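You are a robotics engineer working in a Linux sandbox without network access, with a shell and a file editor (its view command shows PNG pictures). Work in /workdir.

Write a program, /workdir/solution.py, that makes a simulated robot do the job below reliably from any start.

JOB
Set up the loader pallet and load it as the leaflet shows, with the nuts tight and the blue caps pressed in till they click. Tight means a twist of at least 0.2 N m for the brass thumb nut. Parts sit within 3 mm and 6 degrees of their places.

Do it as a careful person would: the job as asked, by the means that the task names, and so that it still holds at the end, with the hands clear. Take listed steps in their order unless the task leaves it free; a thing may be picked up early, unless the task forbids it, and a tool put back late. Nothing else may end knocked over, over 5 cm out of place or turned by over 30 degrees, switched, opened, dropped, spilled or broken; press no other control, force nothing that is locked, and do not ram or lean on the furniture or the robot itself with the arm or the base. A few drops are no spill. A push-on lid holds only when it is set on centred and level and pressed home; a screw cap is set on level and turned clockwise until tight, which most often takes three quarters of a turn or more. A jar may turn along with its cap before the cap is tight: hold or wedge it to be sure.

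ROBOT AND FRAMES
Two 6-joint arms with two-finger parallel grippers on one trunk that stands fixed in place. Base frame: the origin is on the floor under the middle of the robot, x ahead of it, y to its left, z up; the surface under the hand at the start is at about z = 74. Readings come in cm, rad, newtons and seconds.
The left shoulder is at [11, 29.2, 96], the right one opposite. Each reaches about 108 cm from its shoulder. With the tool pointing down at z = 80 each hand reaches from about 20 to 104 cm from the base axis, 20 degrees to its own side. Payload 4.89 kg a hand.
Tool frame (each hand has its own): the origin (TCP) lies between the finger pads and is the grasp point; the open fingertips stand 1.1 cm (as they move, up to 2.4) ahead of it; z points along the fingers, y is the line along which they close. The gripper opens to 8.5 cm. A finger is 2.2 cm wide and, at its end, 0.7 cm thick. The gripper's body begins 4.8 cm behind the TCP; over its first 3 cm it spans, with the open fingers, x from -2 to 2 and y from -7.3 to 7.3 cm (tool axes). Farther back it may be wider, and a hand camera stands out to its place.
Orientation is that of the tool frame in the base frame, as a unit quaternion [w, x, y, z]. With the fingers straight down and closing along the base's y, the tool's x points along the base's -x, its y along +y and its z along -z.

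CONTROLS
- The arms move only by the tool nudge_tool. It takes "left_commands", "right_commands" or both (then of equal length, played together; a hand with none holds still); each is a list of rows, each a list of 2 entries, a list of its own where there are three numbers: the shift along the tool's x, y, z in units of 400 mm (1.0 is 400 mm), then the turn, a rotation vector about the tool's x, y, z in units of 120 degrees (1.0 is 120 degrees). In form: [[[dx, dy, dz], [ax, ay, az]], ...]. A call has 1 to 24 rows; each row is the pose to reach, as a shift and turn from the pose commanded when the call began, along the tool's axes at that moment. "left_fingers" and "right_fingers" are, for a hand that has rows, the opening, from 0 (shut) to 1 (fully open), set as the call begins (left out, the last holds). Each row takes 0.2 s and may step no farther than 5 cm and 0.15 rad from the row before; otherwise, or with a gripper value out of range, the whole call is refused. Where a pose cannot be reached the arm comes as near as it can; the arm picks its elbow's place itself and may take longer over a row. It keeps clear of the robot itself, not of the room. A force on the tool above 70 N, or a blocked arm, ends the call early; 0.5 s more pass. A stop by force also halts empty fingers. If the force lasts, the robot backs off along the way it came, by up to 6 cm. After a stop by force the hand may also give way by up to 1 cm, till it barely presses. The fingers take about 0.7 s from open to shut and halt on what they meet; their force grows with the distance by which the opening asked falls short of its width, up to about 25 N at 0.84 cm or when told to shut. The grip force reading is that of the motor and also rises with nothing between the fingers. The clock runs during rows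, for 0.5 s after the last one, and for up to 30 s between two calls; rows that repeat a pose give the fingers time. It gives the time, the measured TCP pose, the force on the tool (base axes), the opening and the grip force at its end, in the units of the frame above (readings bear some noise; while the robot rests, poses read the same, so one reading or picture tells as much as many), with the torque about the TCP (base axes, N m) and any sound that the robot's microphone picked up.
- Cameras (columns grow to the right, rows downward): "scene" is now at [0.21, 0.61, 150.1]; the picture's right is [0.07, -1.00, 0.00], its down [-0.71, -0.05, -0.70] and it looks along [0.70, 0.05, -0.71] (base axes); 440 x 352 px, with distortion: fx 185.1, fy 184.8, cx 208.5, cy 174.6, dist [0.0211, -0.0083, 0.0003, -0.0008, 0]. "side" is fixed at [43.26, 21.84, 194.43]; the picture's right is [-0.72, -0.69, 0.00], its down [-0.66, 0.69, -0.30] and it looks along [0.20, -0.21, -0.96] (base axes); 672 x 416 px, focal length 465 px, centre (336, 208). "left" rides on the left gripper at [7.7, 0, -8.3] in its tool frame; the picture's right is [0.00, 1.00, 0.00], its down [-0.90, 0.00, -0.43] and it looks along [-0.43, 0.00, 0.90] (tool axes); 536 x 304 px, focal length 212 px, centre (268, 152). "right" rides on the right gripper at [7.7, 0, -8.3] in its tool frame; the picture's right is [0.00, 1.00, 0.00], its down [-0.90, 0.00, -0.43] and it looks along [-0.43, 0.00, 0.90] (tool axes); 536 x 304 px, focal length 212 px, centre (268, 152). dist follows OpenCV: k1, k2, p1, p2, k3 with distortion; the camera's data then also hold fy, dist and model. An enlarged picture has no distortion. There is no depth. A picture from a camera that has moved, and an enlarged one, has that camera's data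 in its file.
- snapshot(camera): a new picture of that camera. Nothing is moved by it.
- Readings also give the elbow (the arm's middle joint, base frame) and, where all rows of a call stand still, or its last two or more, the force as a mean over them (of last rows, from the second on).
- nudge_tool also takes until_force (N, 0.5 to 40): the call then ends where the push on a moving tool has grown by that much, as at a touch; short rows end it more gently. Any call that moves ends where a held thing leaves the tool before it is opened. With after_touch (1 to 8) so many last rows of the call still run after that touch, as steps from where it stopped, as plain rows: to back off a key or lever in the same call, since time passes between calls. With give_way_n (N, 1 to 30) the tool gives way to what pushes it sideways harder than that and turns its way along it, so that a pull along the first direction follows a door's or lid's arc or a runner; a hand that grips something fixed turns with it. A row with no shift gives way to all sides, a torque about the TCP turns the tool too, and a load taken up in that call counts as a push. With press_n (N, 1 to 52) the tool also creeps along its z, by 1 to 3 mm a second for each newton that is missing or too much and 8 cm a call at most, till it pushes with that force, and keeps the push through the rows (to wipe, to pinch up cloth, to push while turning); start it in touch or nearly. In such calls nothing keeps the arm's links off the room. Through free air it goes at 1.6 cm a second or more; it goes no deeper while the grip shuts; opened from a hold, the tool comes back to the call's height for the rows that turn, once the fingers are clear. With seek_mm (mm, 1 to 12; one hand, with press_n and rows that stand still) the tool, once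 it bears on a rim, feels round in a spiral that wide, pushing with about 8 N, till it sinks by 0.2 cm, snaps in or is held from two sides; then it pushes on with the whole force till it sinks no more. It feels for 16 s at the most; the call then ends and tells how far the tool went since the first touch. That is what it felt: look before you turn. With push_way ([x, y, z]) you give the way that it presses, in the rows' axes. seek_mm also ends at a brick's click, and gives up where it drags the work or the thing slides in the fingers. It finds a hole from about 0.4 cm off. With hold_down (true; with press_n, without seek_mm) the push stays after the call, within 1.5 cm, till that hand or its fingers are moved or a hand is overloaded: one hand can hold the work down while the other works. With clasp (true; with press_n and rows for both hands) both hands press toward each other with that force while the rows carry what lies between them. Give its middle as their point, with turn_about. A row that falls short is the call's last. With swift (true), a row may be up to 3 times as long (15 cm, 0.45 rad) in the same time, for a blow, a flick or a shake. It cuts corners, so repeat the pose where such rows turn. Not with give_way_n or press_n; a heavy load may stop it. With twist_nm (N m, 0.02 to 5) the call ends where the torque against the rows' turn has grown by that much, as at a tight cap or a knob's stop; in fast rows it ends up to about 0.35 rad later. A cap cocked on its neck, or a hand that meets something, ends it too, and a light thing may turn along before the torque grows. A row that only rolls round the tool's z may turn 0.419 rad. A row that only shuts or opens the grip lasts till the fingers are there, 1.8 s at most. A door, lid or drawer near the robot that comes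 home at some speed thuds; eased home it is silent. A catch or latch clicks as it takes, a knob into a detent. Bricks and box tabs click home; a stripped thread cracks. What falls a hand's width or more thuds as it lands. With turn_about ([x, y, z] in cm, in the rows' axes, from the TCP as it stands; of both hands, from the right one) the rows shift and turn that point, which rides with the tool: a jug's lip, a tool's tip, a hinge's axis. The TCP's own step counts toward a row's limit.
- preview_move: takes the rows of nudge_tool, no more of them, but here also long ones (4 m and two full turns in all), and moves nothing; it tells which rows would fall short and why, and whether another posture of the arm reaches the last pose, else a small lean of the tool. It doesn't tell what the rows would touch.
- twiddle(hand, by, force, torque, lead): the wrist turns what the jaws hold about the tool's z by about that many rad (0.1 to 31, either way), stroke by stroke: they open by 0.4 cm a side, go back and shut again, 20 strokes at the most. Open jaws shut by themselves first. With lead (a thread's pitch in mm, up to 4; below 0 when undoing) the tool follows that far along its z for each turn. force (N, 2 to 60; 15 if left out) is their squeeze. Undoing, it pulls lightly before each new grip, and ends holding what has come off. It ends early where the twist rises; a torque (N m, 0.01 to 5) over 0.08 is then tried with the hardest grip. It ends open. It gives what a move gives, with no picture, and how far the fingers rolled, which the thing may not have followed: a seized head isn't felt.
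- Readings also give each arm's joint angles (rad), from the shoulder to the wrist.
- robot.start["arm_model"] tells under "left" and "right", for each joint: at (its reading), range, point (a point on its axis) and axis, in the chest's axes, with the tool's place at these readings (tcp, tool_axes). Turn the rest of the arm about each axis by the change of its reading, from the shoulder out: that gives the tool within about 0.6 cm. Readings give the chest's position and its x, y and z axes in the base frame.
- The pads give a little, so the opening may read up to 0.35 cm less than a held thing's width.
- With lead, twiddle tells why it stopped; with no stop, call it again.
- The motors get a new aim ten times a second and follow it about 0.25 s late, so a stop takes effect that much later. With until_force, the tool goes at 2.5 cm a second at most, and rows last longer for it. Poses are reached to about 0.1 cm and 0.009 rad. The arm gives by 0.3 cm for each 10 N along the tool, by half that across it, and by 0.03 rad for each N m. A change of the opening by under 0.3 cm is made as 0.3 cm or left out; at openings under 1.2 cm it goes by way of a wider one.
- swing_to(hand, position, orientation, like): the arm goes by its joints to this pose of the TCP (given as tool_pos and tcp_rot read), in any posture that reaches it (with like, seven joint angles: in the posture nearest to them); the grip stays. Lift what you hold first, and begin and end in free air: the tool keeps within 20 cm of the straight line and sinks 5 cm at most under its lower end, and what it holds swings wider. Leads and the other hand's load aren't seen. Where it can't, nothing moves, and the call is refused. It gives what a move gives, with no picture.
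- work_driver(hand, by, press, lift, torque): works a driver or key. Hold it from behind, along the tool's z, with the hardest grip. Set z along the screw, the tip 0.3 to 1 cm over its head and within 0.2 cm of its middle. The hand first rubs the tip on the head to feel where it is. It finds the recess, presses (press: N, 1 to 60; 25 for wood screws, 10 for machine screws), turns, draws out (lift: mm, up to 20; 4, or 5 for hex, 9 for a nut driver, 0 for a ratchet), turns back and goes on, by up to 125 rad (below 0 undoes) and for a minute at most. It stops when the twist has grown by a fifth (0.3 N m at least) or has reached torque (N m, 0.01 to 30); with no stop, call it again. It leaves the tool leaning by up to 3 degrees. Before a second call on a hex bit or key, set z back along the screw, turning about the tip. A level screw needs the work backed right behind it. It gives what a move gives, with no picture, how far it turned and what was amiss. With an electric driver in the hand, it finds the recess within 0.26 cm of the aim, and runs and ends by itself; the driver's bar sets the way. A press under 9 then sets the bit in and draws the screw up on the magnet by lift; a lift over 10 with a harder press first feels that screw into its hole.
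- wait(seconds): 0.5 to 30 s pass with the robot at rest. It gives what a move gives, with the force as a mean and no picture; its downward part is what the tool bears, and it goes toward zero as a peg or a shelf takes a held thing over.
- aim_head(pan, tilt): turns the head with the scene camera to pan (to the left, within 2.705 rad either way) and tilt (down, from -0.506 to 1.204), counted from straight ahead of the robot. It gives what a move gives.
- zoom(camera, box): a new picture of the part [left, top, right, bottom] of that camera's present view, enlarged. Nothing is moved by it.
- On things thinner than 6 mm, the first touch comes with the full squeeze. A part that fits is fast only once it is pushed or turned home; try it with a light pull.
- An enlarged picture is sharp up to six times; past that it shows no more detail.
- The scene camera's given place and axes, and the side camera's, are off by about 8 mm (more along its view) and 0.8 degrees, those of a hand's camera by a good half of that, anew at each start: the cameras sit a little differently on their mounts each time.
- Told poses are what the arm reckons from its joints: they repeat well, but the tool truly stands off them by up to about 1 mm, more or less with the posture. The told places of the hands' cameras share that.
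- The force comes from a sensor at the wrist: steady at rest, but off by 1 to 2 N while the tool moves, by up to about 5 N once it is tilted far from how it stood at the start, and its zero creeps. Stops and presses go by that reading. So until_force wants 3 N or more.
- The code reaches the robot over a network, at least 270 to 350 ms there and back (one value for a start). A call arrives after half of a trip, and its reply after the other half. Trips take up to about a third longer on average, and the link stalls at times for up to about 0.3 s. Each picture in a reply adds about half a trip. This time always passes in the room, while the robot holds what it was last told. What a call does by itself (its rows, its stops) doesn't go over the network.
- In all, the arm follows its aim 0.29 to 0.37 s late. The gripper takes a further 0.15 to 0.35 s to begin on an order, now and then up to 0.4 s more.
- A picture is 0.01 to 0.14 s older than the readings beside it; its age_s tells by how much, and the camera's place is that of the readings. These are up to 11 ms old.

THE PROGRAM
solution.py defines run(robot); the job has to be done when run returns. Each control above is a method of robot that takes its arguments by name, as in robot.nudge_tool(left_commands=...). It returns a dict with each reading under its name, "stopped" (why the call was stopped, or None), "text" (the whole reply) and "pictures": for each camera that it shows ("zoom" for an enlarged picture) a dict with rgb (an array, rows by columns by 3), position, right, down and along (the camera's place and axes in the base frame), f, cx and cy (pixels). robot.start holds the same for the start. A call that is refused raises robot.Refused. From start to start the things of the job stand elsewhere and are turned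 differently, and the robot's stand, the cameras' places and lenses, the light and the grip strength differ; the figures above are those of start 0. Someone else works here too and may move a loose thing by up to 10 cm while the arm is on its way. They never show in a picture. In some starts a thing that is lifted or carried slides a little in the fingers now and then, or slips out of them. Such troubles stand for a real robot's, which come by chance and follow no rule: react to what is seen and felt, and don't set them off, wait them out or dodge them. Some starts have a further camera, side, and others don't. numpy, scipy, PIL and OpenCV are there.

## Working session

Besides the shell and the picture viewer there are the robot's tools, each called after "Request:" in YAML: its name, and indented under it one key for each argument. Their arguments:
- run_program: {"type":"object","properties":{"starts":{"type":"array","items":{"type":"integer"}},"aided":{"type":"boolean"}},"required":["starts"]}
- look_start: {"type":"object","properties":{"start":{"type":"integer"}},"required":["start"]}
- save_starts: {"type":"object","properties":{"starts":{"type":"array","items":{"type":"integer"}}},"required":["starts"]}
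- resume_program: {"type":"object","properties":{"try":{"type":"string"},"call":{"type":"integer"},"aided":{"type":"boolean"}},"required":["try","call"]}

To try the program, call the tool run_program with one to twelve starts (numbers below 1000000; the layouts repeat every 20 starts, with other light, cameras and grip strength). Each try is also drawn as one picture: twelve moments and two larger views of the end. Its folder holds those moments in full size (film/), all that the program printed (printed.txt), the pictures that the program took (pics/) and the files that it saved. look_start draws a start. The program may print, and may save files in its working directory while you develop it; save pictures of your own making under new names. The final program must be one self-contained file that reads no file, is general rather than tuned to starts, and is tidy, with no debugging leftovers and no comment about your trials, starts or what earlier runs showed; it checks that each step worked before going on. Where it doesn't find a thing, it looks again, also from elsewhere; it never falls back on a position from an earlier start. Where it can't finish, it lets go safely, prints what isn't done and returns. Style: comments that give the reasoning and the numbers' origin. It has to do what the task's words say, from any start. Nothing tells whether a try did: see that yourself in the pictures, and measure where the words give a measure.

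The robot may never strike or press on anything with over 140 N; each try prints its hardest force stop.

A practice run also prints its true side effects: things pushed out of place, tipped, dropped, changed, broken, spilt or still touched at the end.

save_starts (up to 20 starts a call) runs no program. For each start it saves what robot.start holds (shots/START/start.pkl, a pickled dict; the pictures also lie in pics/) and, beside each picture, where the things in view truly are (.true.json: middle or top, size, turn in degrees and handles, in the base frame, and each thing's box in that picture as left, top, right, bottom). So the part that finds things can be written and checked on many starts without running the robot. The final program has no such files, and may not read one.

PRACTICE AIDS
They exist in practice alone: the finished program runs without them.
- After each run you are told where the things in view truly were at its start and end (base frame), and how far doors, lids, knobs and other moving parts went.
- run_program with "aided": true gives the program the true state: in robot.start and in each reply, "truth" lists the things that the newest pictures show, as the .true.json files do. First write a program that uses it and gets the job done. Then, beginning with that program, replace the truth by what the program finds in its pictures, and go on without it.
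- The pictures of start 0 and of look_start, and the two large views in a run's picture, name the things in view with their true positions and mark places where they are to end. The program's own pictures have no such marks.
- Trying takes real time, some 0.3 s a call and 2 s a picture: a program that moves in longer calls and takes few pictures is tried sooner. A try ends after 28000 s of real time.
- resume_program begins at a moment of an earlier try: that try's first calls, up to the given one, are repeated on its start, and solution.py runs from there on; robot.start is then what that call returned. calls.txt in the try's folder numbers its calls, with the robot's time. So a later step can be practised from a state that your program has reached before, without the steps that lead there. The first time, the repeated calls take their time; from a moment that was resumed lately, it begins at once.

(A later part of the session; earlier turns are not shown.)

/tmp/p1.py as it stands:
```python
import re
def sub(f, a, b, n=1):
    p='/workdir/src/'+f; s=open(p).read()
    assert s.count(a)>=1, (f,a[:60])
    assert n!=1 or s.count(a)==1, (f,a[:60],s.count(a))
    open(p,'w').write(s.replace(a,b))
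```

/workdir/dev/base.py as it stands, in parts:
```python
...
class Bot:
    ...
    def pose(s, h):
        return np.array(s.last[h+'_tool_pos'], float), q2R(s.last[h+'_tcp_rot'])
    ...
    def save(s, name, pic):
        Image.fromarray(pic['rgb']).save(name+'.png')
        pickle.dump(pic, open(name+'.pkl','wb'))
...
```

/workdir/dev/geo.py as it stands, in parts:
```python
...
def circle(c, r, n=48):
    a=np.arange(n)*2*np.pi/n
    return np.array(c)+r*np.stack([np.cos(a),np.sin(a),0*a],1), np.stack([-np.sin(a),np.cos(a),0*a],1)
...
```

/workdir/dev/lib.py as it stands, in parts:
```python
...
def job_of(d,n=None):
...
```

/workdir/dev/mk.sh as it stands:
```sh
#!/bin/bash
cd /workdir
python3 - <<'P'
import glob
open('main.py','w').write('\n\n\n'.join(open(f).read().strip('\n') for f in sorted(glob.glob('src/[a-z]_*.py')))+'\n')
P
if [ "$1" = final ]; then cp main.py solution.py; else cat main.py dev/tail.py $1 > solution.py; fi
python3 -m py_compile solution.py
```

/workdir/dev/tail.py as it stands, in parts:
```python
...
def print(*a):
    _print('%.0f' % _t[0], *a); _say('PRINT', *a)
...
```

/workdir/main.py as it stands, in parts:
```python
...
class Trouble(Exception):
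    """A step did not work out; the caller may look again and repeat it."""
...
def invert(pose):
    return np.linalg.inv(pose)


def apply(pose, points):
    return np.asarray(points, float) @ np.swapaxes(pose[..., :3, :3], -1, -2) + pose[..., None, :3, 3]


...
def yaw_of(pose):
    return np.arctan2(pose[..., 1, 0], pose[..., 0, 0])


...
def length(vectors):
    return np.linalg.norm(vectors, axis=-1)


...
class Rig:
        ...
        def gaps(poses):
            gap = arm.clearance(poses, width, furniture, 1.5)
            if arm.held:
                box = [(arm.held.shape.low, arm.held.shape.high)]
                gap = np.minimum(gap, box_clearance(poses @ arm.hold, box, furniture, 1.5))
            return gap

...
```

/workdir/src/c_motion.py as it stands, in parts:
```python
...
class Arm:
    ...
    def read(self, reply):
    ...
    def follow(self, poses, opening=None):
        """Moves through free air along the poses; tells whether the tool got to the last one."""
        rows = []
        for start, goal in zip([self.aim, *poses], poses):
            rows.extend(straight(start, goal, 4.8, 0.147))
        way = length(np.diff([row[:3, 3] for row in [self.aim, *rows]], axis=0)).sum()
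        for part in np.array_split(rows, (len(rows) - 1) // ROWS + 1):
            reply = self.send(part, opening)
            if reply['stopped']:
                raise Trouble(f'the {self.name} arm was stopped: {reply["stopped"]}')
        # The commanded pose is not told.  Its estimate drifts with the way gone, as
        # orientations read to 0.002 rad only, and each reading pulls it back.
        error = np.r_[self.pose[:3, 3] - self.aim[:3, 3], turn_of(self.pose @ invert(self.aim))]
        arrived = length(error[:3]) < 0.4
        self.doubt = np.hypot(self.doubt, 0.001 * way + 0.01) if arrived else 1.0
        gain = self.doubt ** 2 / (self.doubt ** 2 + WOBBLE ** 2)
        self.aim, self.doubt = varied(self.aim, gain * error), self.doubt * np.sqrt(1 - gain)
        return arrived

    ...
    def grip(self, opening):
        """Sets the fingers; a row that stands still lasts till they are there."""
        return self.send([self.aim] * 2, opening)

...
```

View /workdir/runs/026_start77/film.png

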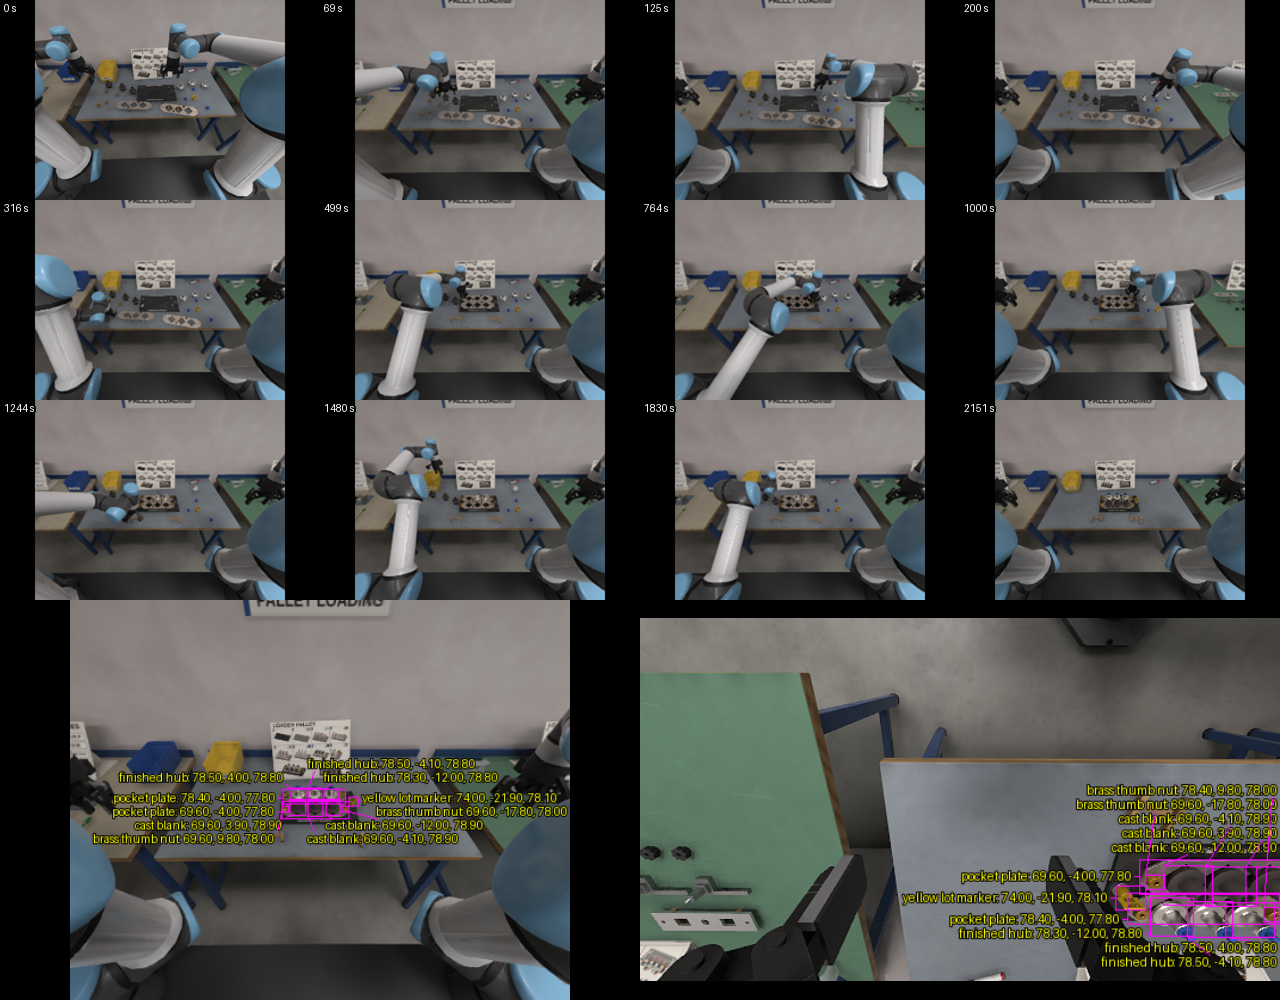

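```bash
cd /workdir; python3 - <<'P'
exec(open('/tmp/p1.py').read())
sub('c_motion.py','''            if reply['stopped']:
                raise Trouble(f'the {self.name} arm was stopped: {reply["stopped"]}')
''','''            if reply['stopped']:
                if self.held:
                    self.grip(0)    # if the part has only just slipped out, the fingers are still closing
                raise Trouble(f'the {self.name} arm was stopped: {reply["stopped"]}')
''')
P
dev/mk.sh; cd dev; cat > t47.py <<'P'
from lib import *
import collections, matplotlib
P
python3 t47.py; cat > t47.py <<'P'
from lib import *
import collections
D=collections.defaultdict(list); gaps=collections.defaultdict(list)
im=np.full((700,1400,3),255,np.uint8)
C=dict(plate=(128,128,128),spacer=(0,160,160),nut=(200,150,0),cap=(0,0,255),hub=(0,180,0),blank=(255,0,255),marker=(255,90,0))
def px(p): return (int(700+p[0]*10),int(400-p[1]*10))
for d in ['025_start%d'%s for s in range(60,70)]+['026_start%d'%s for s in range(70,80)]:
    J=job_of(d); B=J.bench; inv=invert(B.pallet.pose)
    print(d,B.pallet.pose[:2,3],round(np.degrees(yaw_of(B.pallet.pose)),1),len(B.things),[((inv@t.pose)[:2,3].round(0),round(np.degrees(yaw_of(inv@t.pose)))) for t in B.furniture], 'max dist from shoulder', max(min(length(t.pose[:2,3]-a.shoulder[:2]) for a in J.arms) for t in B.things).round(0))
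    for t in B.things:
        p=(inv@t.pose)[:2,3]; D[t.kind].append(p); cv2.circle(im,px(p),int(t.shape.radius*4) if t.kind!='plate' else 5,C[t.kind],-1)
        for o in B.things:
            if o is not t and 'plate' not in (t.kind,o.kind): gaps[t.kind].append(length(t.pose[:2,3]-o.pose[:2,3])-t.shape.radius-o.shape.radius)
    for t in B.furniture+[B.pallet]:
        cv2.polylines(im,[cv2.convexHull(np.array([px(p) for p in apply(inv,t.points)]))],True,(190,190,190))
for k,p in D.items(): p=np.array(p); print(k,len(p),p.min(0),p.max(0),np.sort(gaps[k])[:8] if k!='plate' else '')
Image.fromarray(im).save('/tmp/a.png')
P
python3 t47.py
```

```text
025_start60 [78.97  0.99] -90.0 19 [(array([10., 22.]), 5), (array([-49.,  30.]), 3)] max dist from shoulder 95.0
025_start61 [69.1  -4.02] -90.0 20 [(array([ 4., 19.]), -2), (array([-50.,  30.]), 3)] max dist from shoulder 90.0
025_start62 [74.02 -4.  ] -90.0 20 [(array([-2., 19.]), 0), (array([-50.,  30.]), 3)] max dist from shoulder 94.0
025_start63 [64.01 -4.01] -90.0 20 [(array([-8., 21.]), -1), (array([-50.,  30.]), 3)] max dist from shoulder 82.0
025_start64 [64.04 -4.03] -90.1 20 [(array([-2., 20.]), 3), (array([-50.,  30.]), 4)] max dist from shoulder 85.0
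025_start65 [78.99  1.08] -90.0 20 [(array([ 4., 21.]), -4), (array([-49.,  30.]), 3)] max dist from shoulder 98.0
025_start66 [78.99 -3.98] -89.9 20 [(array([ 3., 18.]), 2), (array([-50.,  31.]), 3)] max dist from shoulder 89.0
025_start67 [ 69.08 -13.95] -90.0 19 [(array([-0., 24.]), -1), (array([-50.,  30.]), 3)] max dist from shoulder 89.0
025_start68 [78.99 -8.94] -89.9 20 [(array([ 1., 19.]), 0), (array([-49.,  30.]), 3)] max dist from shoulder 96.0
025_start69 [59.03 -8.98] -89.9 20 [(array([ 7., 23.]), 1), (array([-49.,  30.]), 0)] max dist from shoulder 78.0
026_start70 [69.05 -3.95] -90.0 20 [(array([ 1., 22.]), 8), (array([-50.,  30.]), 3)] max dist from shoulder 88.0
026_start71 [64.04 -3.98] -89.8 20 [(array([ 1., 19.]), 0), (array([-50.,  30.]), 0)] max dist from shoulder 78.0
026_start72 [68.96 -8.95] -89.9 20 [(array([ 3., 23.]), -3), (array([-49.,  30.]), 1)] max dist from shoulder 89.0
026_start73 [69.03  1.1 ] -90.0 20 [(array([ 7., 23.]), 4), (array([-50.,  30.]), 3)] max dist from shoulder 88.0
026_start74 [58.95  1.01] -90.1 20 [(array([-2., 16.]), 1), (array([-50.,  30.]), 3)] max dist from shoulder 80.0
026_start75 [79.06 -9.01] -90.0 20 [(array([-2., 14.]), -3), (array([-49.,  30.]), 2)] max dist from shoulder 91.0
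026_start76 [ 59.   -13.98] -89.9 20 [(array([14., 19.]), -1), (array([-49.,  30.]), 1)] max dist from shoulder 81.0
026_start77 [74.04 -3.95] -89.8 20 [(array([-0., 23.]), 4), (array([-50.,  30.]), 3)] max dist from shoulder 91.0
026_start78 [63.97  1.  ] -90.0 20 [(array([11., 21.]), 3), (array([-50.,  30.]), 3)] max dist from shoulder 82.0
026_start79 [63.96 -4.04] -90.1 18 [(array([-8., 23.]), -5), (array([-50.,  30.]), 3)] max dist from shoulder 84.0
plate 40 [-44.49 -21.22] [23.09 -2.46] 
cap 60 [ -5.83 -20.79] [51.6  25.31] [2.24 2.41 2.47 2.64 2.88 3.31 3.31 3.34]
nut 80 [-53.15 -24.99] [ 3.27 25.36] [2.01 2.25 2.55 2.62 2.66 2.69 2.69 2.95]
spacer 78 [-55.05 -20.22] [ 6.79 24.73] [2.01 2.07 2.25 2.3  2.3  2.62 2.63 2.66]
blank 60 [-55.14 -18.75] [-11.1   23.16] [2.07 2.55 2.62 2.62 2.63 2.69 2.69 2.9 ]
hub 58 [ 23.12 -19.21] [58.43 25.65] [2.41 2.47 2.64 3.23 3.23 3.79 3.81 3.97]
marker 20 [ 23.6  -20.52] [45.52 23.05] [2.24 2.88 3.34 3.36 3.74 3.86 4.07 4.22]Traceback (most recent call last):
  File "/workdir/dev/t47.py", line 2, in <module>
    import collections, matplotlib
ModuleNotFoundError: No module named 'matplotlib'
```

View /tmp/a.png

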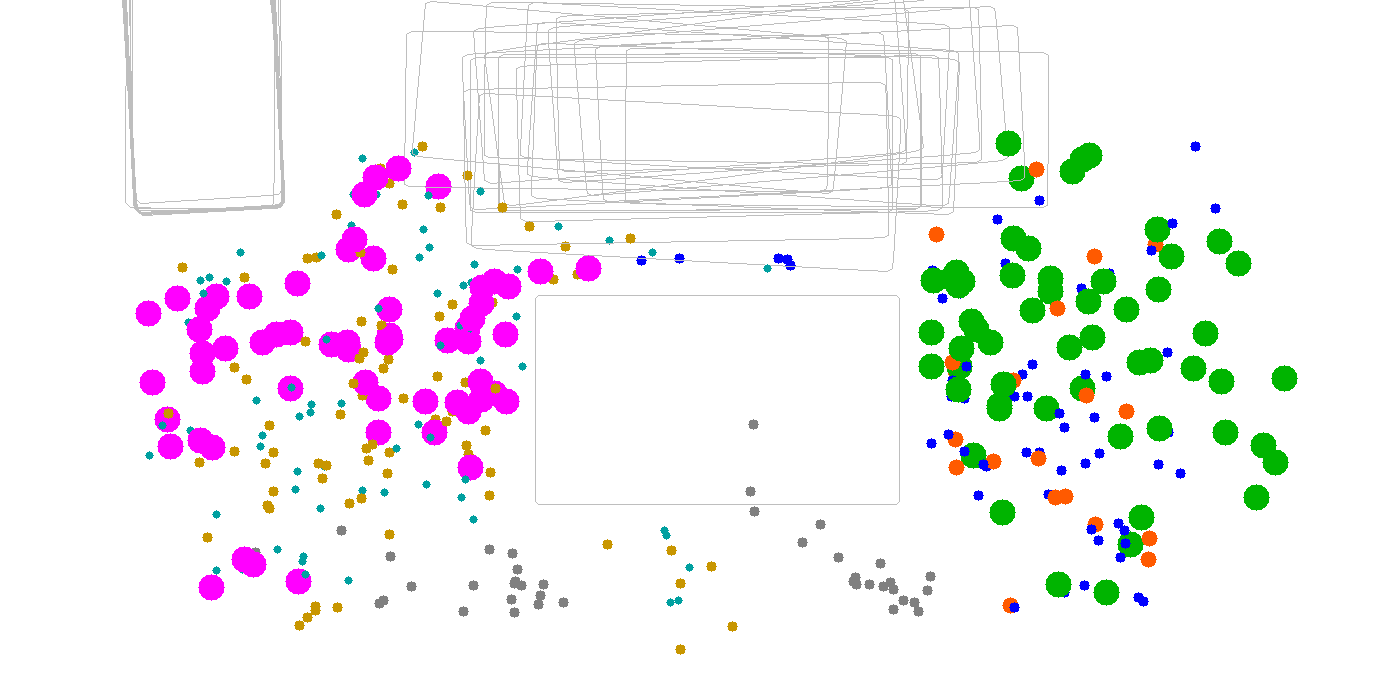

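```bash
cd /workdir; ls; ls dev dev/snap src; wc -l src/*; cat dev/mk.sh
```

```text
__pycache__
dev
main.py
pics
runs
shots
solution.py
src
start0
dev:
ba1.py
base.py
base2.py
geo.py
lathe.py
lib.py
mk.sh
mont.py
par.sh
prof.py
prof2.py
prof3.py
rect.py
show.py
snap
stats.py
sv.py
t1.py
t10.py
t11.py
t12.py
t2.py
t20.py
t21.py
t22.py
t23.py
t24.py
t25.py
t26.py
t27.py
t28.py
t29.py
t3.py
t30.py
t31.py
t32.py
t33.py
t34.py
t35.py
t36.py
t37.py
t38.py
t39.py
t4.py
t40.py
t41.py
t42.py
t43.py
t44.py
t45.py
t46.py
t47.py
t5.py
t6.py
t7.py
t8.py
t9.py
tail.py
verify.py
x_drop.py
x_lose.py
x_offset.py
x_pocket.py
x_skip.py
x_slip.py

dev/snap:
015
017
018
019
020
021
022
023
024
025
026

src:
a_geometry.py
b_vision.py
c_motion.py
d_scene.py
e_finding.py
f_planning.py
g_rig.py
h_job.py
   379 src/a_geometry.py
   331 src/b_vision.py
   198 src/c_motion.py
   193 src/d_scene.py
   237 src/e_finding.py
   318 src/f_planning.py
   231 src/g_rig.py
   491 src/h_job.py
  2378 total
#!/bin/bash
cd /workdir
python3 - <<'P'
import glob
open('main.py','w').write('\n\n\n'.join(open(f).read().strip('\n') for f in sorted(glob.glob('src/[a-z]_*.py')))+'\n')
P
if [ "$1" = final ]; then cp main.py solution.py; else cat main.py dev/tail.py $1 > solution.py; fi
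python3 -m py_compile solution.py
```

```bash
cd /workdir; dev/mk.sh final; cp -r src dev/snap/027; wc -l solution.py; diff main.py solution.py && echo same; grep -n -i -E "truth|open\(|pickle|debug|start [0-9]|trial|runs/" solution.py
```

```text
2384 solution.py
same
2276:    def reopen(self, things):
2323:            return self.reopen(self.bench.loose())
```

Request:
run_program:
  starts: [80,81,82,83,84,85,86,87,88,89]

```text
start 80: the program ran to its end; ended at 1638 s after 615 calls; force stops 0; side effects: none; picture: runs/027_start80/film.png
truly, at the start (base frame, cm): plate spacer middle [62.2, 45.6, 74.8], turned 7.0 degrees; plate spacer middle [67.1, 23.7, 74.8], turned 174.0 degrees; plate spacer middle [96.5, 35.9, 74.8], turned 52.0 degrees; plate spacer middle [61.1, 35.8, 74.7], turned 92.0 degrees; pocket plate middle [63.8, 45.5, 76.0], turned -113.0 degrees; pocket plate middle [59.9, -21.7, 76.5], turned -80.0 degrees; cast blank middle [84.8, 24.3, 77.7], turned -99.0 degrees; finished hub middle [91.1, -24.2, 77.6], turned -26.0 degrees; cast blank middle [100.3, 27.2, 77.7], turned -14.0 degrees; finished hub middle [91.0, -34.0, 77.6], turned 81.0 degrees; cast blank middle [85.7, 42.0, 77.7], turned -91.0 degrees; finished hub middle [82.9, -44.1, 77.6], turned 92.0 degrees; yellow lot marker middle [63.0, -43.7, 76.9], turned 95.0 degrees; brass thumb nut middle [93.2, 40.3, 74.8], turned -87.0 degrees; brass thumb nut middle [63.9, 3.9, 74.8], turned 88.0 degrees; brass thumb nut middle [92.3, 52.8, 74.8], turned 81.0 degrees
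truly, at the end (base frame, cm): plate spacer middle [74.6, -12.8, 75.9], turned -39.0 degrees; plate spacer middle [83.4, 14.7, 75.9], turned -171.0 degrees; plate spacer middle [74.6, 14.8, 75.9], turned 23.0 degrees; pocket plate middle [74.6, 1.0, 77.8], turned -90.0 degrees; pocket plate middle [83.4, 1.0, 77.8], turned -90.0 degrees; cast blank middle [74.6, 9.0, 78.9], turned -113.0 degrees; finished hub middle [83.4, 1.1, 78.8], turned -11.0 degrees; cast blank middle [74.6, -7.0, 78.9], turned -12.0 degrees; finished hub middle [83.4, 8.9, 78.8], turned 143.0 degrees; cast blank middle [74.7, 1.0, 78.9], turned -122.0 degrees; finished hub middle [83.4, -7.0, 78.8], turned 120.0 degrees; yellow lot marker middle [79.0, -17.0, 78.1], turned 90.0 degrees; brass thumb nut middle [74.6, 14.8, 78.0], turned -87.0 degrees; brass thumb nut middle [74.6, -12.8, 78.0], turned 63.0 degrees; brass thumb nut middle [83.4, -12.8, 78.0], turned 22.0 degrees; brass thumb nut middle [83.4, 14.8, 78.0], turned 12.0 degrees
a plate has left the fingers
a nut was missed by the fingers
a blank did not go in
a marker has left the fingers
a marker has left the fingers
done

start 81: the program ran to its end; ended at 1536 s after 612 calls; force stops 0; side effects: none; picture: runs/027_start81/film.png
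truly, at the start (base frame, cm): plate spacer middle [62.3, 33.5, 74.8], turned 170.0 degrees; plate spacer middle [52.0, 41.7, 74.8], turned 26.0 degrees; plate spacer middle [89.6, 28.3, 74.8], turned 95.0 degrees; plate spacer middle [93.8, 24.5, 74.8], turned 110.0 degrees; pocket plate middle [48.6, 28.1, 75.9], turned 115.0 degrees; pocket plate middle [59.9, -9.1, 76.3], turned -156.0 degrees; cast blank middle [76.2, 19.2, 77.7], turned 132.0 degrees; finished hub middle [85.0, -56.1, 77.6], turned 174.0 degrees; cast blank middle [74.1, 31.2, 77.7], turned -116.0 degrees; finished hub middle [57.9, -34.3, 77.6], turned -32.0 degrees; cast blank middle [73.6, 45.7, 77.7], turned 41.0 degrees; finished hub middle [54.8, -47.2, 77.6], turned -62.0 degrees; yellow lot marker middle [72.0, -29.6, 76.9], turned 76.0 degrees; brass thumb nut middle [81.1, 10.7, 74.8], turned -158.0 degrees; brass thumb nut middle [63.9, 42.5, 74.8], turned 162.0 degrees; brass thumb nut middle [67.0, 22.5, 74.8], turned -101.0 degrees
truly, at the end (base frame, cm): plate spacer middle [64.6, -17.8, 75.9], turned 125.0 degrees; plate spacer middle [73.4, -17.8, 75.9], turned -4.0 degrees; plate spacer middle [64.5, 9.8, 75.9], turned 80.0 degrees; plate spacer middle [73.3, 9.8, 75.9], turned 126.0 degrees; pocket plate middle [64.6, -3.9, 77.8], turned 90.0 degrees; pocket plate middle [73.4, -4.0, 77.8], turned 90.0 degrees; cast blank middle [64.5, -3.9, 78.9], turned 105.0 degrees; finished hub middle [73.5, -4.1, 78.8], turned -154.0 degrees; cast blank middle [64.6, -12.0, 78.9], turned -153.0 degrees; finished hub middle [73.5, 3.9, 78.8], turned -3.0 degrees; cast blank middle [64.5, 4.1, 78.9], turned 11.0 degrees; finished hub middle [73.4, -12.1, 78.8], turned -14.0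 degrees; yellow lot marker middle [69.0, -22.0, 78.1], turned 90.0 degrees; brass thumb nut middle [64.6, -17.8, 78.0], turned -175.0 degrees; brass thumb nut middle [64.6, 9.8, 78.0], turned -100.0 degrees; brass thumb nut middle [73.4, -17.8, 78.0], turned -151.0 degrees
a hub was missed by the fingers
a cap has left the fingers
done

start 82: the program ran to its end; ended at 1371 s after 543 calls; force stops 0; side effects: none; picture: runs/027_start82/film.png
truly, at the start (base frame, cm): plate spacer middle [71.0, 46.9, 74.8], turned -72.0 degrees; plate spacer middle [82.4, 14.4, 74.8], turned -22.0 degrees; plate spacer middle [87.1, 14.3, 74.8], turned 136.0 degrees; plate spacer middle [91.1, 23.7, 74.8], turned 89.0 degrees; pocket plate middle [52.8, 14.6, 76.1], turned -94.0 degrees; pocket plate middle [56.4, -27.0, 76.5], turned -85.0 degrees; cast blank middle [80.0, 21.2, 77.7], turned -95.0 degrees; finished hub middle [77.5, -30.0, 77.6], turned -54.0 degrees; cast blank middle [84.2, 48.2, 77.7], turned 42.0 degrees; finished hub middle [96.9, -41.2, 77.6], turned -148.0 degrees; cast blank middle [70.8, 22.5, 77.7], turned -7.0 degrees; finished hub middle [80.3, -43.3, 77.6], turned 7.0 degrees; yellow lot marker middle [60.2, -48.9, 76.9], turned -1.0 degrees; brass thumb nut middle [51.3, -7.3, 74.8], turned -173.0 degrees; brass thumb nut middle [63.5, 39.2, 74.8], turned 153.0 degrees; brass thumb nut middle [66.2, 33.7, 74.8], turned 61.0 degrees
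truly, at the end (base frame, cm): plate spacer middle [69.6, 9.8, 75.9], turned -102.0 degrees; plate spacer middle [78.4, -17.8, 75.9], turned -22.0 degrees; plate spacer middle [69.6, -17.8, 75.9], turned 107.0 degrees; plate spacer middle [78.4, 9.8, 75.9], turned 104.0 degrees; pocket plate middle [69.6, -4.0, 77.8], turned -90.0 degrees; pocket plate middle [78.4, -3.9, 77.8], turned -90.0 degrees; cast blank middle [69.5, -4.0, 78.9], turned -110.0 degrees; finished hub middle [78.5, -4.0, 78.8], turned -29.0 degrees; cast blank middle [69.5, -12.1, 78.9], turned -4.0 degrees; finished hub middle [78.4, 4.1, 78.8], turned -124.0 degrees; cast blank middle [69.6, 4.1, 78.9], turned -22.0 degrees; finished hub middle [78.4, -12.1, 78.8], turned 27.0 degrees; yellow lot marker middle [74.0, -21.9, 78.1], turned 90.0 degrees; brass thumb nut middle [78.4, -17.8, 78.0], turned 150.0 degrees; brass thumb nut middle [69.6, 9.8, 78.0], turned 107.0 degrees; brass thumb nut middle [78.4, 9.8, 78.0], turned 94.0 degrees
done

start 83: the program ran to its end; ended at 1568 s after 620 calls; force stops 0; side effects: none; picture: runs/027_start83/film.png
truly, at the start (base frame, cm): plate spacer middle [68.0, 17.9, 74.8], turned -39.0 degrees; plate spacer middle [55.1, 36.4, 74.8], turned -172.0 degrees; plate spacer middle [78.8, 42.0, 74.8], turned -46.0 degrees; plate spacer middle [76.4, 35.7, 74.8], turned -23.0 degrees; pocket plate middle [45.6, 11.6, 76.5], turned 80.0 degrees; pocket plate middle [47.7, -22.0, 76.5], turned -95.0 degrees; cast blank middle [47.5, 40.7, 77.7], turned 104.0 degrees; finished hub middle [75.8, -30.2, 77.6], turned -147.0 degrees; cast blank middle [70.4, 27.0, 77.7], turned -98.0 degrees; finished hub middle [78.4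, -51.2, 77.6], turned 78.0 degrees; cast blank middle [59.4, 48.9, 77.7], turned -103.0 degrees; finished hub middle [52.3, -48.2, 77.6], turned -2.0 degrees; yellow lot marker middle [62.9, -46.7, 76.9], turned 180.0 degrees; brass thumb nut middle [73.8, 16.8, 74.8], turned 4.0 degrees; brass thumb nut middle [59.2, 29.3, 74.8], turned -104.0 degrees; brass thumb nut middle [59.5, 19.4, 74.8], turned 174.0 degrees
truly, at the end (base frame, cm): plate spacer middle [68.4, -17.8, 75.9], turned -85.0 degrees; plate spacer middle [59.6, 9.8, 75.9], turned 178.0 degrees; plate spacer middle [59.6, -17.8, 75.9], turned -77.0 degrees; plate spacer middle [68.4, 9.8, 75.9], turned -24.0 degrees; pocket plate middle [59.6, -4.0, 77.8], turned 90.0 degrees; pocket plate middle [68.4, -4.0, 77.8], turned -90.0 degrees; cast blank middle [59.6, -3.9, 78.9], turned 53.0 degrees; finished hub middle [68.5, -4.0, 78.8], turned -110.0 degrees; cast blank middle [59.7, 4.0, 78.9], turned -115.0 degrees; finished hub middle [68.5, 4.0, 78.8], turned 149.0 degrees; cast blank middle [59.6, -12.0, 78.9], turned -165.0 degrees; finished hub middle [68.4, -12.1, 78.8], turned 39.0 degrees; yellow lot marker middle [64.0, -21.9, 78.1], turned -90.0 degrees; brass thumb nut middle [59.6, 9.8, 78.0], turned 103.0 degrees; brass thumb nut middle [59.6, -17.8, 78.0], turned -164.0 degrees; brass thumb nut middle [68.4, 9.8, 78.0], turned 150.0 degrees
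a plate has left the fingers
a nut has left the fingers
a nut has left the fingers
a hub has left the fingers
done

start 84: the program ran to its end; ended at 1701 s after 659 calls; force stops 0; side effects: none; picture: runs/027_start84/film.png
truly, at the start (base frame, cm): plate spacer middle [55.6, 23.3, 74.8], turned -165.0 degrees; plate spacer middle [69.5, 22.0, 74.8], turned 129.0 degrees; plate spacer middle [79.3, 23.0, 74.8], turned 103.0 degrees; plate spacer middle [75.8, 18.8, 74.8], turned -45.0 degrees; pocket plate middle [43.8, 9.7, 76.5], turned -101.0 degrees; pocket plate middle [45.8, -23.0, 76.5], turned -90.0 degrees; cast blank middle [48.2, 41.5, 77.7], turned 79.0 degrees; finished hub middle [79.2, -36.8, 77.6], turned -102.0 degrees; cast blank middle [69.6, 32.8, 77.7], turned 38.0 degrees; finished hub middle [44.8, -44.7, 77.6], turned 155.0 degrees; cast blank middle [62.1, 49.2, 77.7], turned -45.0 degrees; finished hub middle [54.2, -59.7, 77.6], turned 143.0 degrees; yellow lot marker middle [57.8, -33.4, 76.9], turned 89.0 degrees; brass thumb nut middle [62.9, 20.8, 74.8], turned 44.0 degrees; brass thumb nut middle [89.4, 23.7, 74.8], turned 92.0 degrees; brass thumb nut middle [43.3, 32.2, 74.8], turned 1.0 degrees
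truly, at the end (base frame, cm): plate spacer middle [68.4, 9.8, 75.9], turned -149.0 degrees; plate spacer middle [68.4, -17.8, 75.9], turned 114.0 degrees; plate spacer middle [59.6, -17.8, 75.9], turned 19.0 degrees; plate spacer middle [59.6, 9.8, 75.9], turned -74.0 degrees; pocket plate middle [59.6, -3.9, 77.8], turned -90.0 degrees; pocket plate middle [68.4, -4.1, 77.8], turned -90.0 degrees; cast blank middle [59.5, -4.0, 78.9], turned 34.0 degrees; finished hub middle [68.5, 3.9, 78.8], turned -72.0 degrees; cast blank middle [59.6, -12.0, 78.9], turned -7.0 degrees; finished hub middle [68.4, -12.1, 78.8], turned -162.0 degrees; cast blank middle [59.6, 4.1, 78.9], turned -90.0 degrees; finished hub middle [68.5, -4.1, 78.8], turned -158.0 degrees; yellow lot marker middle [64.0, -21.9, 78.1], turned 90.0 degrees; brass thumb nut middle [68.4, 9.8, 78.0], turned 87.0 degrees; brass thumb nut middle [59.6, -17.8, 78.0], turned 43.0 degrees; brass thumb nut middle [59.6, 9.8, 78.0], turned -46.0 degrees
a spacer has left the fingers
a spacer has left the fingers
a nut has left the fingers
a nut has left the fingers
a blank has left the fingers
a blank has left the fingers
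done

start 85: the program ran to its end; ended at 1637 s after 645 calls; force stops 0; side effects: none; picture: runs/027_start85/film.png
truly, at the start (base frame, cm): plate spacer middle [77.7, 40.1, 74.8], turned -93.0 degrees; plate spacer middle [69.3, 24.9, 74.8], turned -111.0 degrees; plate spacer middle [90.6, 24.7, 74.8], turned 31.0 degrees; plate spacer middle [70.0, 34.8, 74.8], turned -122.0 degrees; pocket plate middle [60.5, 23.7, 76.5], turned -87.0 degrees; pocket plate middle [63.3, -12.8, 76.5], turned 99.0 degrees; cast blank middle [77.9, 24.2, 77.7], turned 86.0 degrees; finished hub middle [87.9, -32.1, 77.6], turned -23.0 degrees; cast blank middle [84.8, 36.3, 77.7], turned -81.0 degrees; finished hub middle [103.5, -37.8, 77.6], turned 164.0 degrees; cast blank middle [92.0, 17.0, 77.7], turned 10.0 degrees; finished hub middle [82.2, -48.1, 77.6], turned 153.0 degrees; yellow lot marker middle [82.8, -24.1, 76.9], turned 21.0 degrees; brass thumb nut middle [97.6, 37.4, 74.8], turned -72.0 degrees; brass thumb nut middle [101.6, 24.3, 74.8], turned 123.0 degrees; brass thumb nut middle [84.0, 48.4, 74.8], turned 94.0 degrees
truly, at the end (base frame, cm): plate spacer middle [74.6, -12.8, 75.9], turned -108.0 degrees; plate spacer middle [83.4, 14.8, 75.9], turned -94.0 degrees; plate spacer middle [83.4, -12.8, 75.9], turned 31.0 degrees; plate spacer middle [74.6, 14.8, 75.9], turned -137.0 degrees; pocket plate middle [74.6, 0.9, 77.8], turned -90.0 degrees; pocket plate middle [83.4, 0.9, 77.8], turned 90.0 degrees; cast blank middle [74.6, 0.9, 78.9], turned 71.0 degrees; finished hub middle [83.3, 0.9, 78.8], turned -4.0 degrees; cast blank middle [74.5, 8.9, 78.9], turned -96.0 degrees; finished hub middle [83.5, 9.0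, 78.8], turned -164.0 degrees; cast blank middle [74.5, -7.1, 78.9], turned -7.0 degrees; finished hub middle [83.3, -7.0, 78.8], turned -180.0 degrees; yellow lot marker middle [79.0, -16.9, 78.1], turned 90.0 degrees; brass thumb nut middle [83.4, 14.8, 78.0], turned -109.0 degrees; brass thumb nut middle [83.4, -12.8, 78.0], turned 51.0 degrees; brass thumb nut middle [74.6, 14.8, 78.0], turned 49.0 degrees
a nut has left the fingers
a nut has left the fingers
done

start 86: the program ran to its end; ended at 1494 s after 569 calls; force stops 0; side effects: none; picture: runs/027_start86/film.png
truly, at the start (base frame, cm): plate spacer middle [73.3, 51.0, 74.8], turned -91.0 degrees; plate spacer middle [86.2, 19.0, 74.8], turned 50.0 degrees; plate spacer middle [68.1, 33.9, 74.8], turned -77.0 degrees; plate spacer middle [93.2, 24.1, 74.8], turned -18.0 degrees; pocket plate middle [58.6, 12.2, 76.5], turned -86.0 degrees; pocket plate middle [60.6, -20.9, 76.5], turned -94.0 degrees; cast blank middle [80.0, 37.1, 77.7], turned -107.0 degrees; finished hub middle [86.9, -31.1, 77.6], turned 2.0 degrees; cast blank middle [60.8, 36.2, 77.7], turned 111.0 degrees; finished hub middle [73.5, -31.4, 77.6], turned -73.0 degrees; cast blank middle [90.6, 36.3, 77.7], turned 32.0 degrees; finished hub middle [75.9, -56.7, 77.6], turned 26.0 degrees; yellow lot marker middle [66.7, -43.6, 76.9], turned -80.0 degrees; brass thumb nut middle [80.7, 19.5, 74.8], turned -97.0 degrees; brass thumb nut middle [73.7, 27.1, 74.8], turned 36.0 degrees; brass thumb nut middle [83.1, 27.2, 74.8], turned 58.0 degrees
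truly, at the end (base frame, cm): plate spacer middle [74.7, 9.8, 75.9], turned -122.0 degrees; plate spacer middle [83.4, -17.8, 75.9], turned 80.0 degrees; plate spacer middle [74.6, -17.8, 75.9], turned -136.0 degrees; plate spacer middle [83.4, 9.8, 75.9], turned -3.0 degrees; pocket plate middle [74.6, -4.0, 77.8], turned -90.0 degrees; pocket plate middle [83.4, -3.9, 77.8], turned -90.0 degrees; cast blank middle [74.6, -3.9, 78.9], turned -137.0 degrees; finished hub middle [83.4, -11.9, 78.8], turned 19.0 degrees; cast blank middle [74.6, 4.1, 78.9], turned 83.0 degrees; finished hub middle [83.4, -4.0, 78.8], turned -55.0 degrees; cast blank middle [74.6, -12.0, 78.9], turned 2.0 degrees; finished hub middle [83.3, 4.1, 78.8], turned 67.0 degrees; yellow lot marker middle [79.0, -21.9, 78.1], turned -90.0 degrees; brass thumb nut middle [74.6, 9.8, 78.0], turned 4.0 degrees; brass thumb nut middle [74.6, -17.8, 78.0], turned 62.0 degrees; brass thumb nut middle [83.4, 9.8, 78.0], turned 173.0 degrees
done

start 87: the program ran to its end; ended at 1527 s after 619 calls; force stops 0; side effects: none; picture: runs/027_start87/film.png
truly, at the start (base frame, cm): plate spacer middle [89.5, 13.2, 74.8], turned 84.0 degrees; plate spacer middle [52.3, -12.9, 74.8], turned -40.0 degrees; plate spacer middle [89.5, 20.7, 74.8], turned 43.0 degrees; plate spacer middle [48.2, 25.8, 74.8], turned 159.0 degrees; pocket plate middle [49.0, 17.6, 76.6], turned 118.0 degrees; pocket plate middle [50.5, -32.3, 76.5], turned 102.0 degrees; cast blank middle [79.4, 34.4, 77.7], turned -173.0 degrees; finished hub middle [85.2, -45.3, 77.6], turned -31.0 degrees; cast blank middle [69.2, 18.2, 77.7], turned 19.0 degrees; finished hub middle [65.5, -56.0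, 77.6], turned -107.0 degrees; cast blank middle [65.0, 35.9, 77.7], turned -178.0 degrees; finished hub middle [80.2, -59.8, 77.6], turned -73.0 degrees; yellow lot marker middle [71.1, -45.3, 76.9], turned 177.0 degrees; brass thumb nut middle [86.4, 3.1, 74.8], turned 131.0 degrees; brass thumb nut middle [59.9, 28.7, 74.8], turned 148.0 degrees; brass thumb nut middle [77.4, 12.0, 74.8], turned -78.0 degrees
truly, at the end (base frame, cm): plate spacer middle [64.6, -0.2, 75.9], turned 45.0 degrees; plate spacer middle [73.4, -27.8, 75.9], turned -70.0 degrees; plate spacer middle [73.4, -0.2, 75.9], turned 27.0 degrees; plate spacer middle [64.6, -27.7, 75.9], turned 99.0 degrees; pocket plate middle [73.4, -14.0, 77.8], turned 90.0 degrees; pocket plate middle [64.6, -13.9, 77.8], turned 90.0 degrees; cast blank middle [64.6, -14.0, 78.9], turned 155.0 degrees; finished hub middle [73.4, -6.0, 78.8], turned 0.0 degrees; cast blank middle [64.7, -21.8, 78.9], turned -13.0 degrees; finished hub middle [73.4, -14.0, 78.8], turned -65.0 degrees; cast blank middle [64.6, -6.0, 78.9], turned 150.0 degrees; finished hub middle [73.4, -22.0, 78.8], turned -44.0 degrees; yellow lot marker middle [69.0, -31.9, 78.1], turned -90.0 degrees; brass thumb nut middle [64.6, -0.2, 78.0], turned 173.0 degrees; brass thumb nut middle [73.4, -0.2, 78.0], turned -126.0 degrees; brass thumb nut middle [73.4, -27.8, 78.0], turned -126.0 degrees
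a spacer was missed by the fingers
done

start 88: the program ran to its end; ended at 1397 s after 543 calls; force stops 0; side effects: none; picture: runs/027_start88/film.png
truly, at the start (base frame, cm): plate spacer middle [93.7, -4.2, 74.8], turned -137.0 degrees; plate spacer middle [82.0, 40.9, 74.8], turned 76.0 degrees; plate spacer middle [86.7, 42.2, 74.8], turned -10.0 degrees; plate spacer middle [90.8, 38.4, 74.8], turned 160.0 degrees; pocket plate middle [63.4, 22.0, 76.0], turned -82.0 degrees; pocket plate middle [64.7, -19.3, 76.5], turned 46.0 degrees; cast blank middle [90.3, 10.2, 77.7], turned 107.0 degrees; finished hub middle [85.7, -32.1, 77.6], turned 22.0 degrees; cast blank middle [93.1, 23.7, 77.7], turned 46.0 degrees; finished hub middle [89.8, -43.9, 77.6], turned 124.0 degrees; cast blank middle [79.0, 12.9, 77.7], turned -106.0 degrees; finished hub middle [80.8, -61.0, 77.6], turned -50.0 degrees; yellow lot marker middle [94.5, -54.4, 76.9], turned 159.0 degrees; brass thumb nut middle [81.0, 36.4, 74.8], turned 33.0 degrees; brass thumb nut middle [54.0, -7.1, 74.8], turned 115.0 degrees; brass thumb nut middle [82.1, 22.7, 74.8], turned -159.0 degrees
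truly, at the end (base frame, cm): plate spacer middle [83.4, -22.8, 75.9], turned -152.0 degrees; plate spacer middle [74.6, -22.8, 75.9], turned 46.0 degrees; plate spacer middle [83.4, 4.8, 75.9], turned -8.0 degrees; plate spacer middle [74.6, 4.8, 75.9], turned 130.0 degrees; pocket plate middle [83.5, -9.0, 77.8], turned 90.0 degrees; pocket plate middle [74.6, -9.0, 77.8], turned 90.0 degrees; cast blank middle [74.6, -17.1, 78.9], turned 91.0 degrees; finished hub middle [83.5, -17.0, 78.8], turned 35.0 degrees; cast blank middle [74.7, -1.0, 78.9], turned 31.0 degrees; finished hub middle [83.6, -9.0, 78.8], turned 155.0 degrees; cast blank middle [74.6, -9.0, 78.9], turned -120.0 degrees; finished hub middle [83.5, -0.9, 78.8], turned -5.0 degrees; yellow lot marker middle [79.0, -26.9, 78.1], turned 90.0 degrees; brass thumb nut middle [74.6, -22.8, 78.0], turned -43.0 degrees; brass thumb nut middle [83.4, -22.8, 78.0], turned 79.0 degrees; brass thumb nut middle [83.4, 4.8, 78.0], turned -115.0 degrees
done

start 89: the program ran to its end; ended at 1356 s after 541 calls; force stops 0; side effects: none; picture: runs/027_start89/film.png
truly, at the start (base frame, cm): plate spacer middle [38.9, -6.8, 74.8], turned 0.0 degrees; plate spacer middle [59.5, 11.8, 74.8], turned 93.0 degrees; plate spacer middle [41.9, 39.4, 74.8], turned 163.0 degrees; plate spacer middle [51.8, 31.3, 74.8], turned 55.0 degrees; pocket plate middle [44.1, 12.1, 76.4], turned -83.0 degrees; pocket plate middle [46.5, -21.0, 76.5], turned 89.0 degrees; cast blank middle [68.6, 12.9, 77.7], turned 88.0 degrees; finished hub middle [71.0, -32.2, 77.6], turned 34.0 degrees; cast blank middle [55.7, 23.2, 77.7], turned 83.0 degrees; finished hub middle [60.3, -47.2, 77.6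], turned 15.0 degrees; cast blank middle [66.0, 41.1, 77.7], turned 172.0 degrees; finished hub middle [54.5, -65.3, 77.6], turned 12.0 degrees; yellow lot marker middle [38.5, -40.0, 76.9], turned -6.0 degrees; brass thumb nut middle [53.5, 14.1, 74.8], turned 140.0 degrees; brass thumb nut middle [74.3, 4.5, 74.8], turned -81.0 degrees; brass thumb nut middle [78.4, 20.8, 74.8], turned 125.0 degrees
truly, at the end (base frame, cm): plate spacer middle [54.6, -22.8, 75.9], turned 0.0 degrees; plate spacer middle [63.4, -22.7, 75.9], turned 64.0 degrees; plate spacer middle [54.6, 4.8, 75.9], turned 103.0 degrees; plate spacer middle [63.4, 4.8, 75.9], turned 25.0 degrees; pocket plate middle [54.6, -8.9, 77.8], turned -90.0 degrees; pocket plate middle [63.4, -9.0, 77.8], turned 90.0 degrees; cast blank middle [54.6, -9.0, 78.9], turned 56.0 degrees; finished hub middle [63.5, -17.0, 78.8], turned 50.0 degrees; cast blank middle [54.7, -16.9, 78.9], turned 50.0 degrees; finished hub middle [63.5, -1.0, 78.8], turned 63.0 degrees; cast blank middle [54.6, -1.0, 78.9], turned 127.0 degrees; finished hub middle [63.5, -9.0, 78.8], turned 72.0 degrees; yellow lot marker middle [59.0, -26.9, 78.1], turned 90.0 degrees; brass thumb nut middle [54.6, -22.8, 78.0], turned 93.0 degrees; brass thumb nut middle [54.6, 4.8, 78.0], turned -44.0 degrees; brass thumb nut middle [63.4, 4.8, 78.0], turned -149.0 degrees
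done
```

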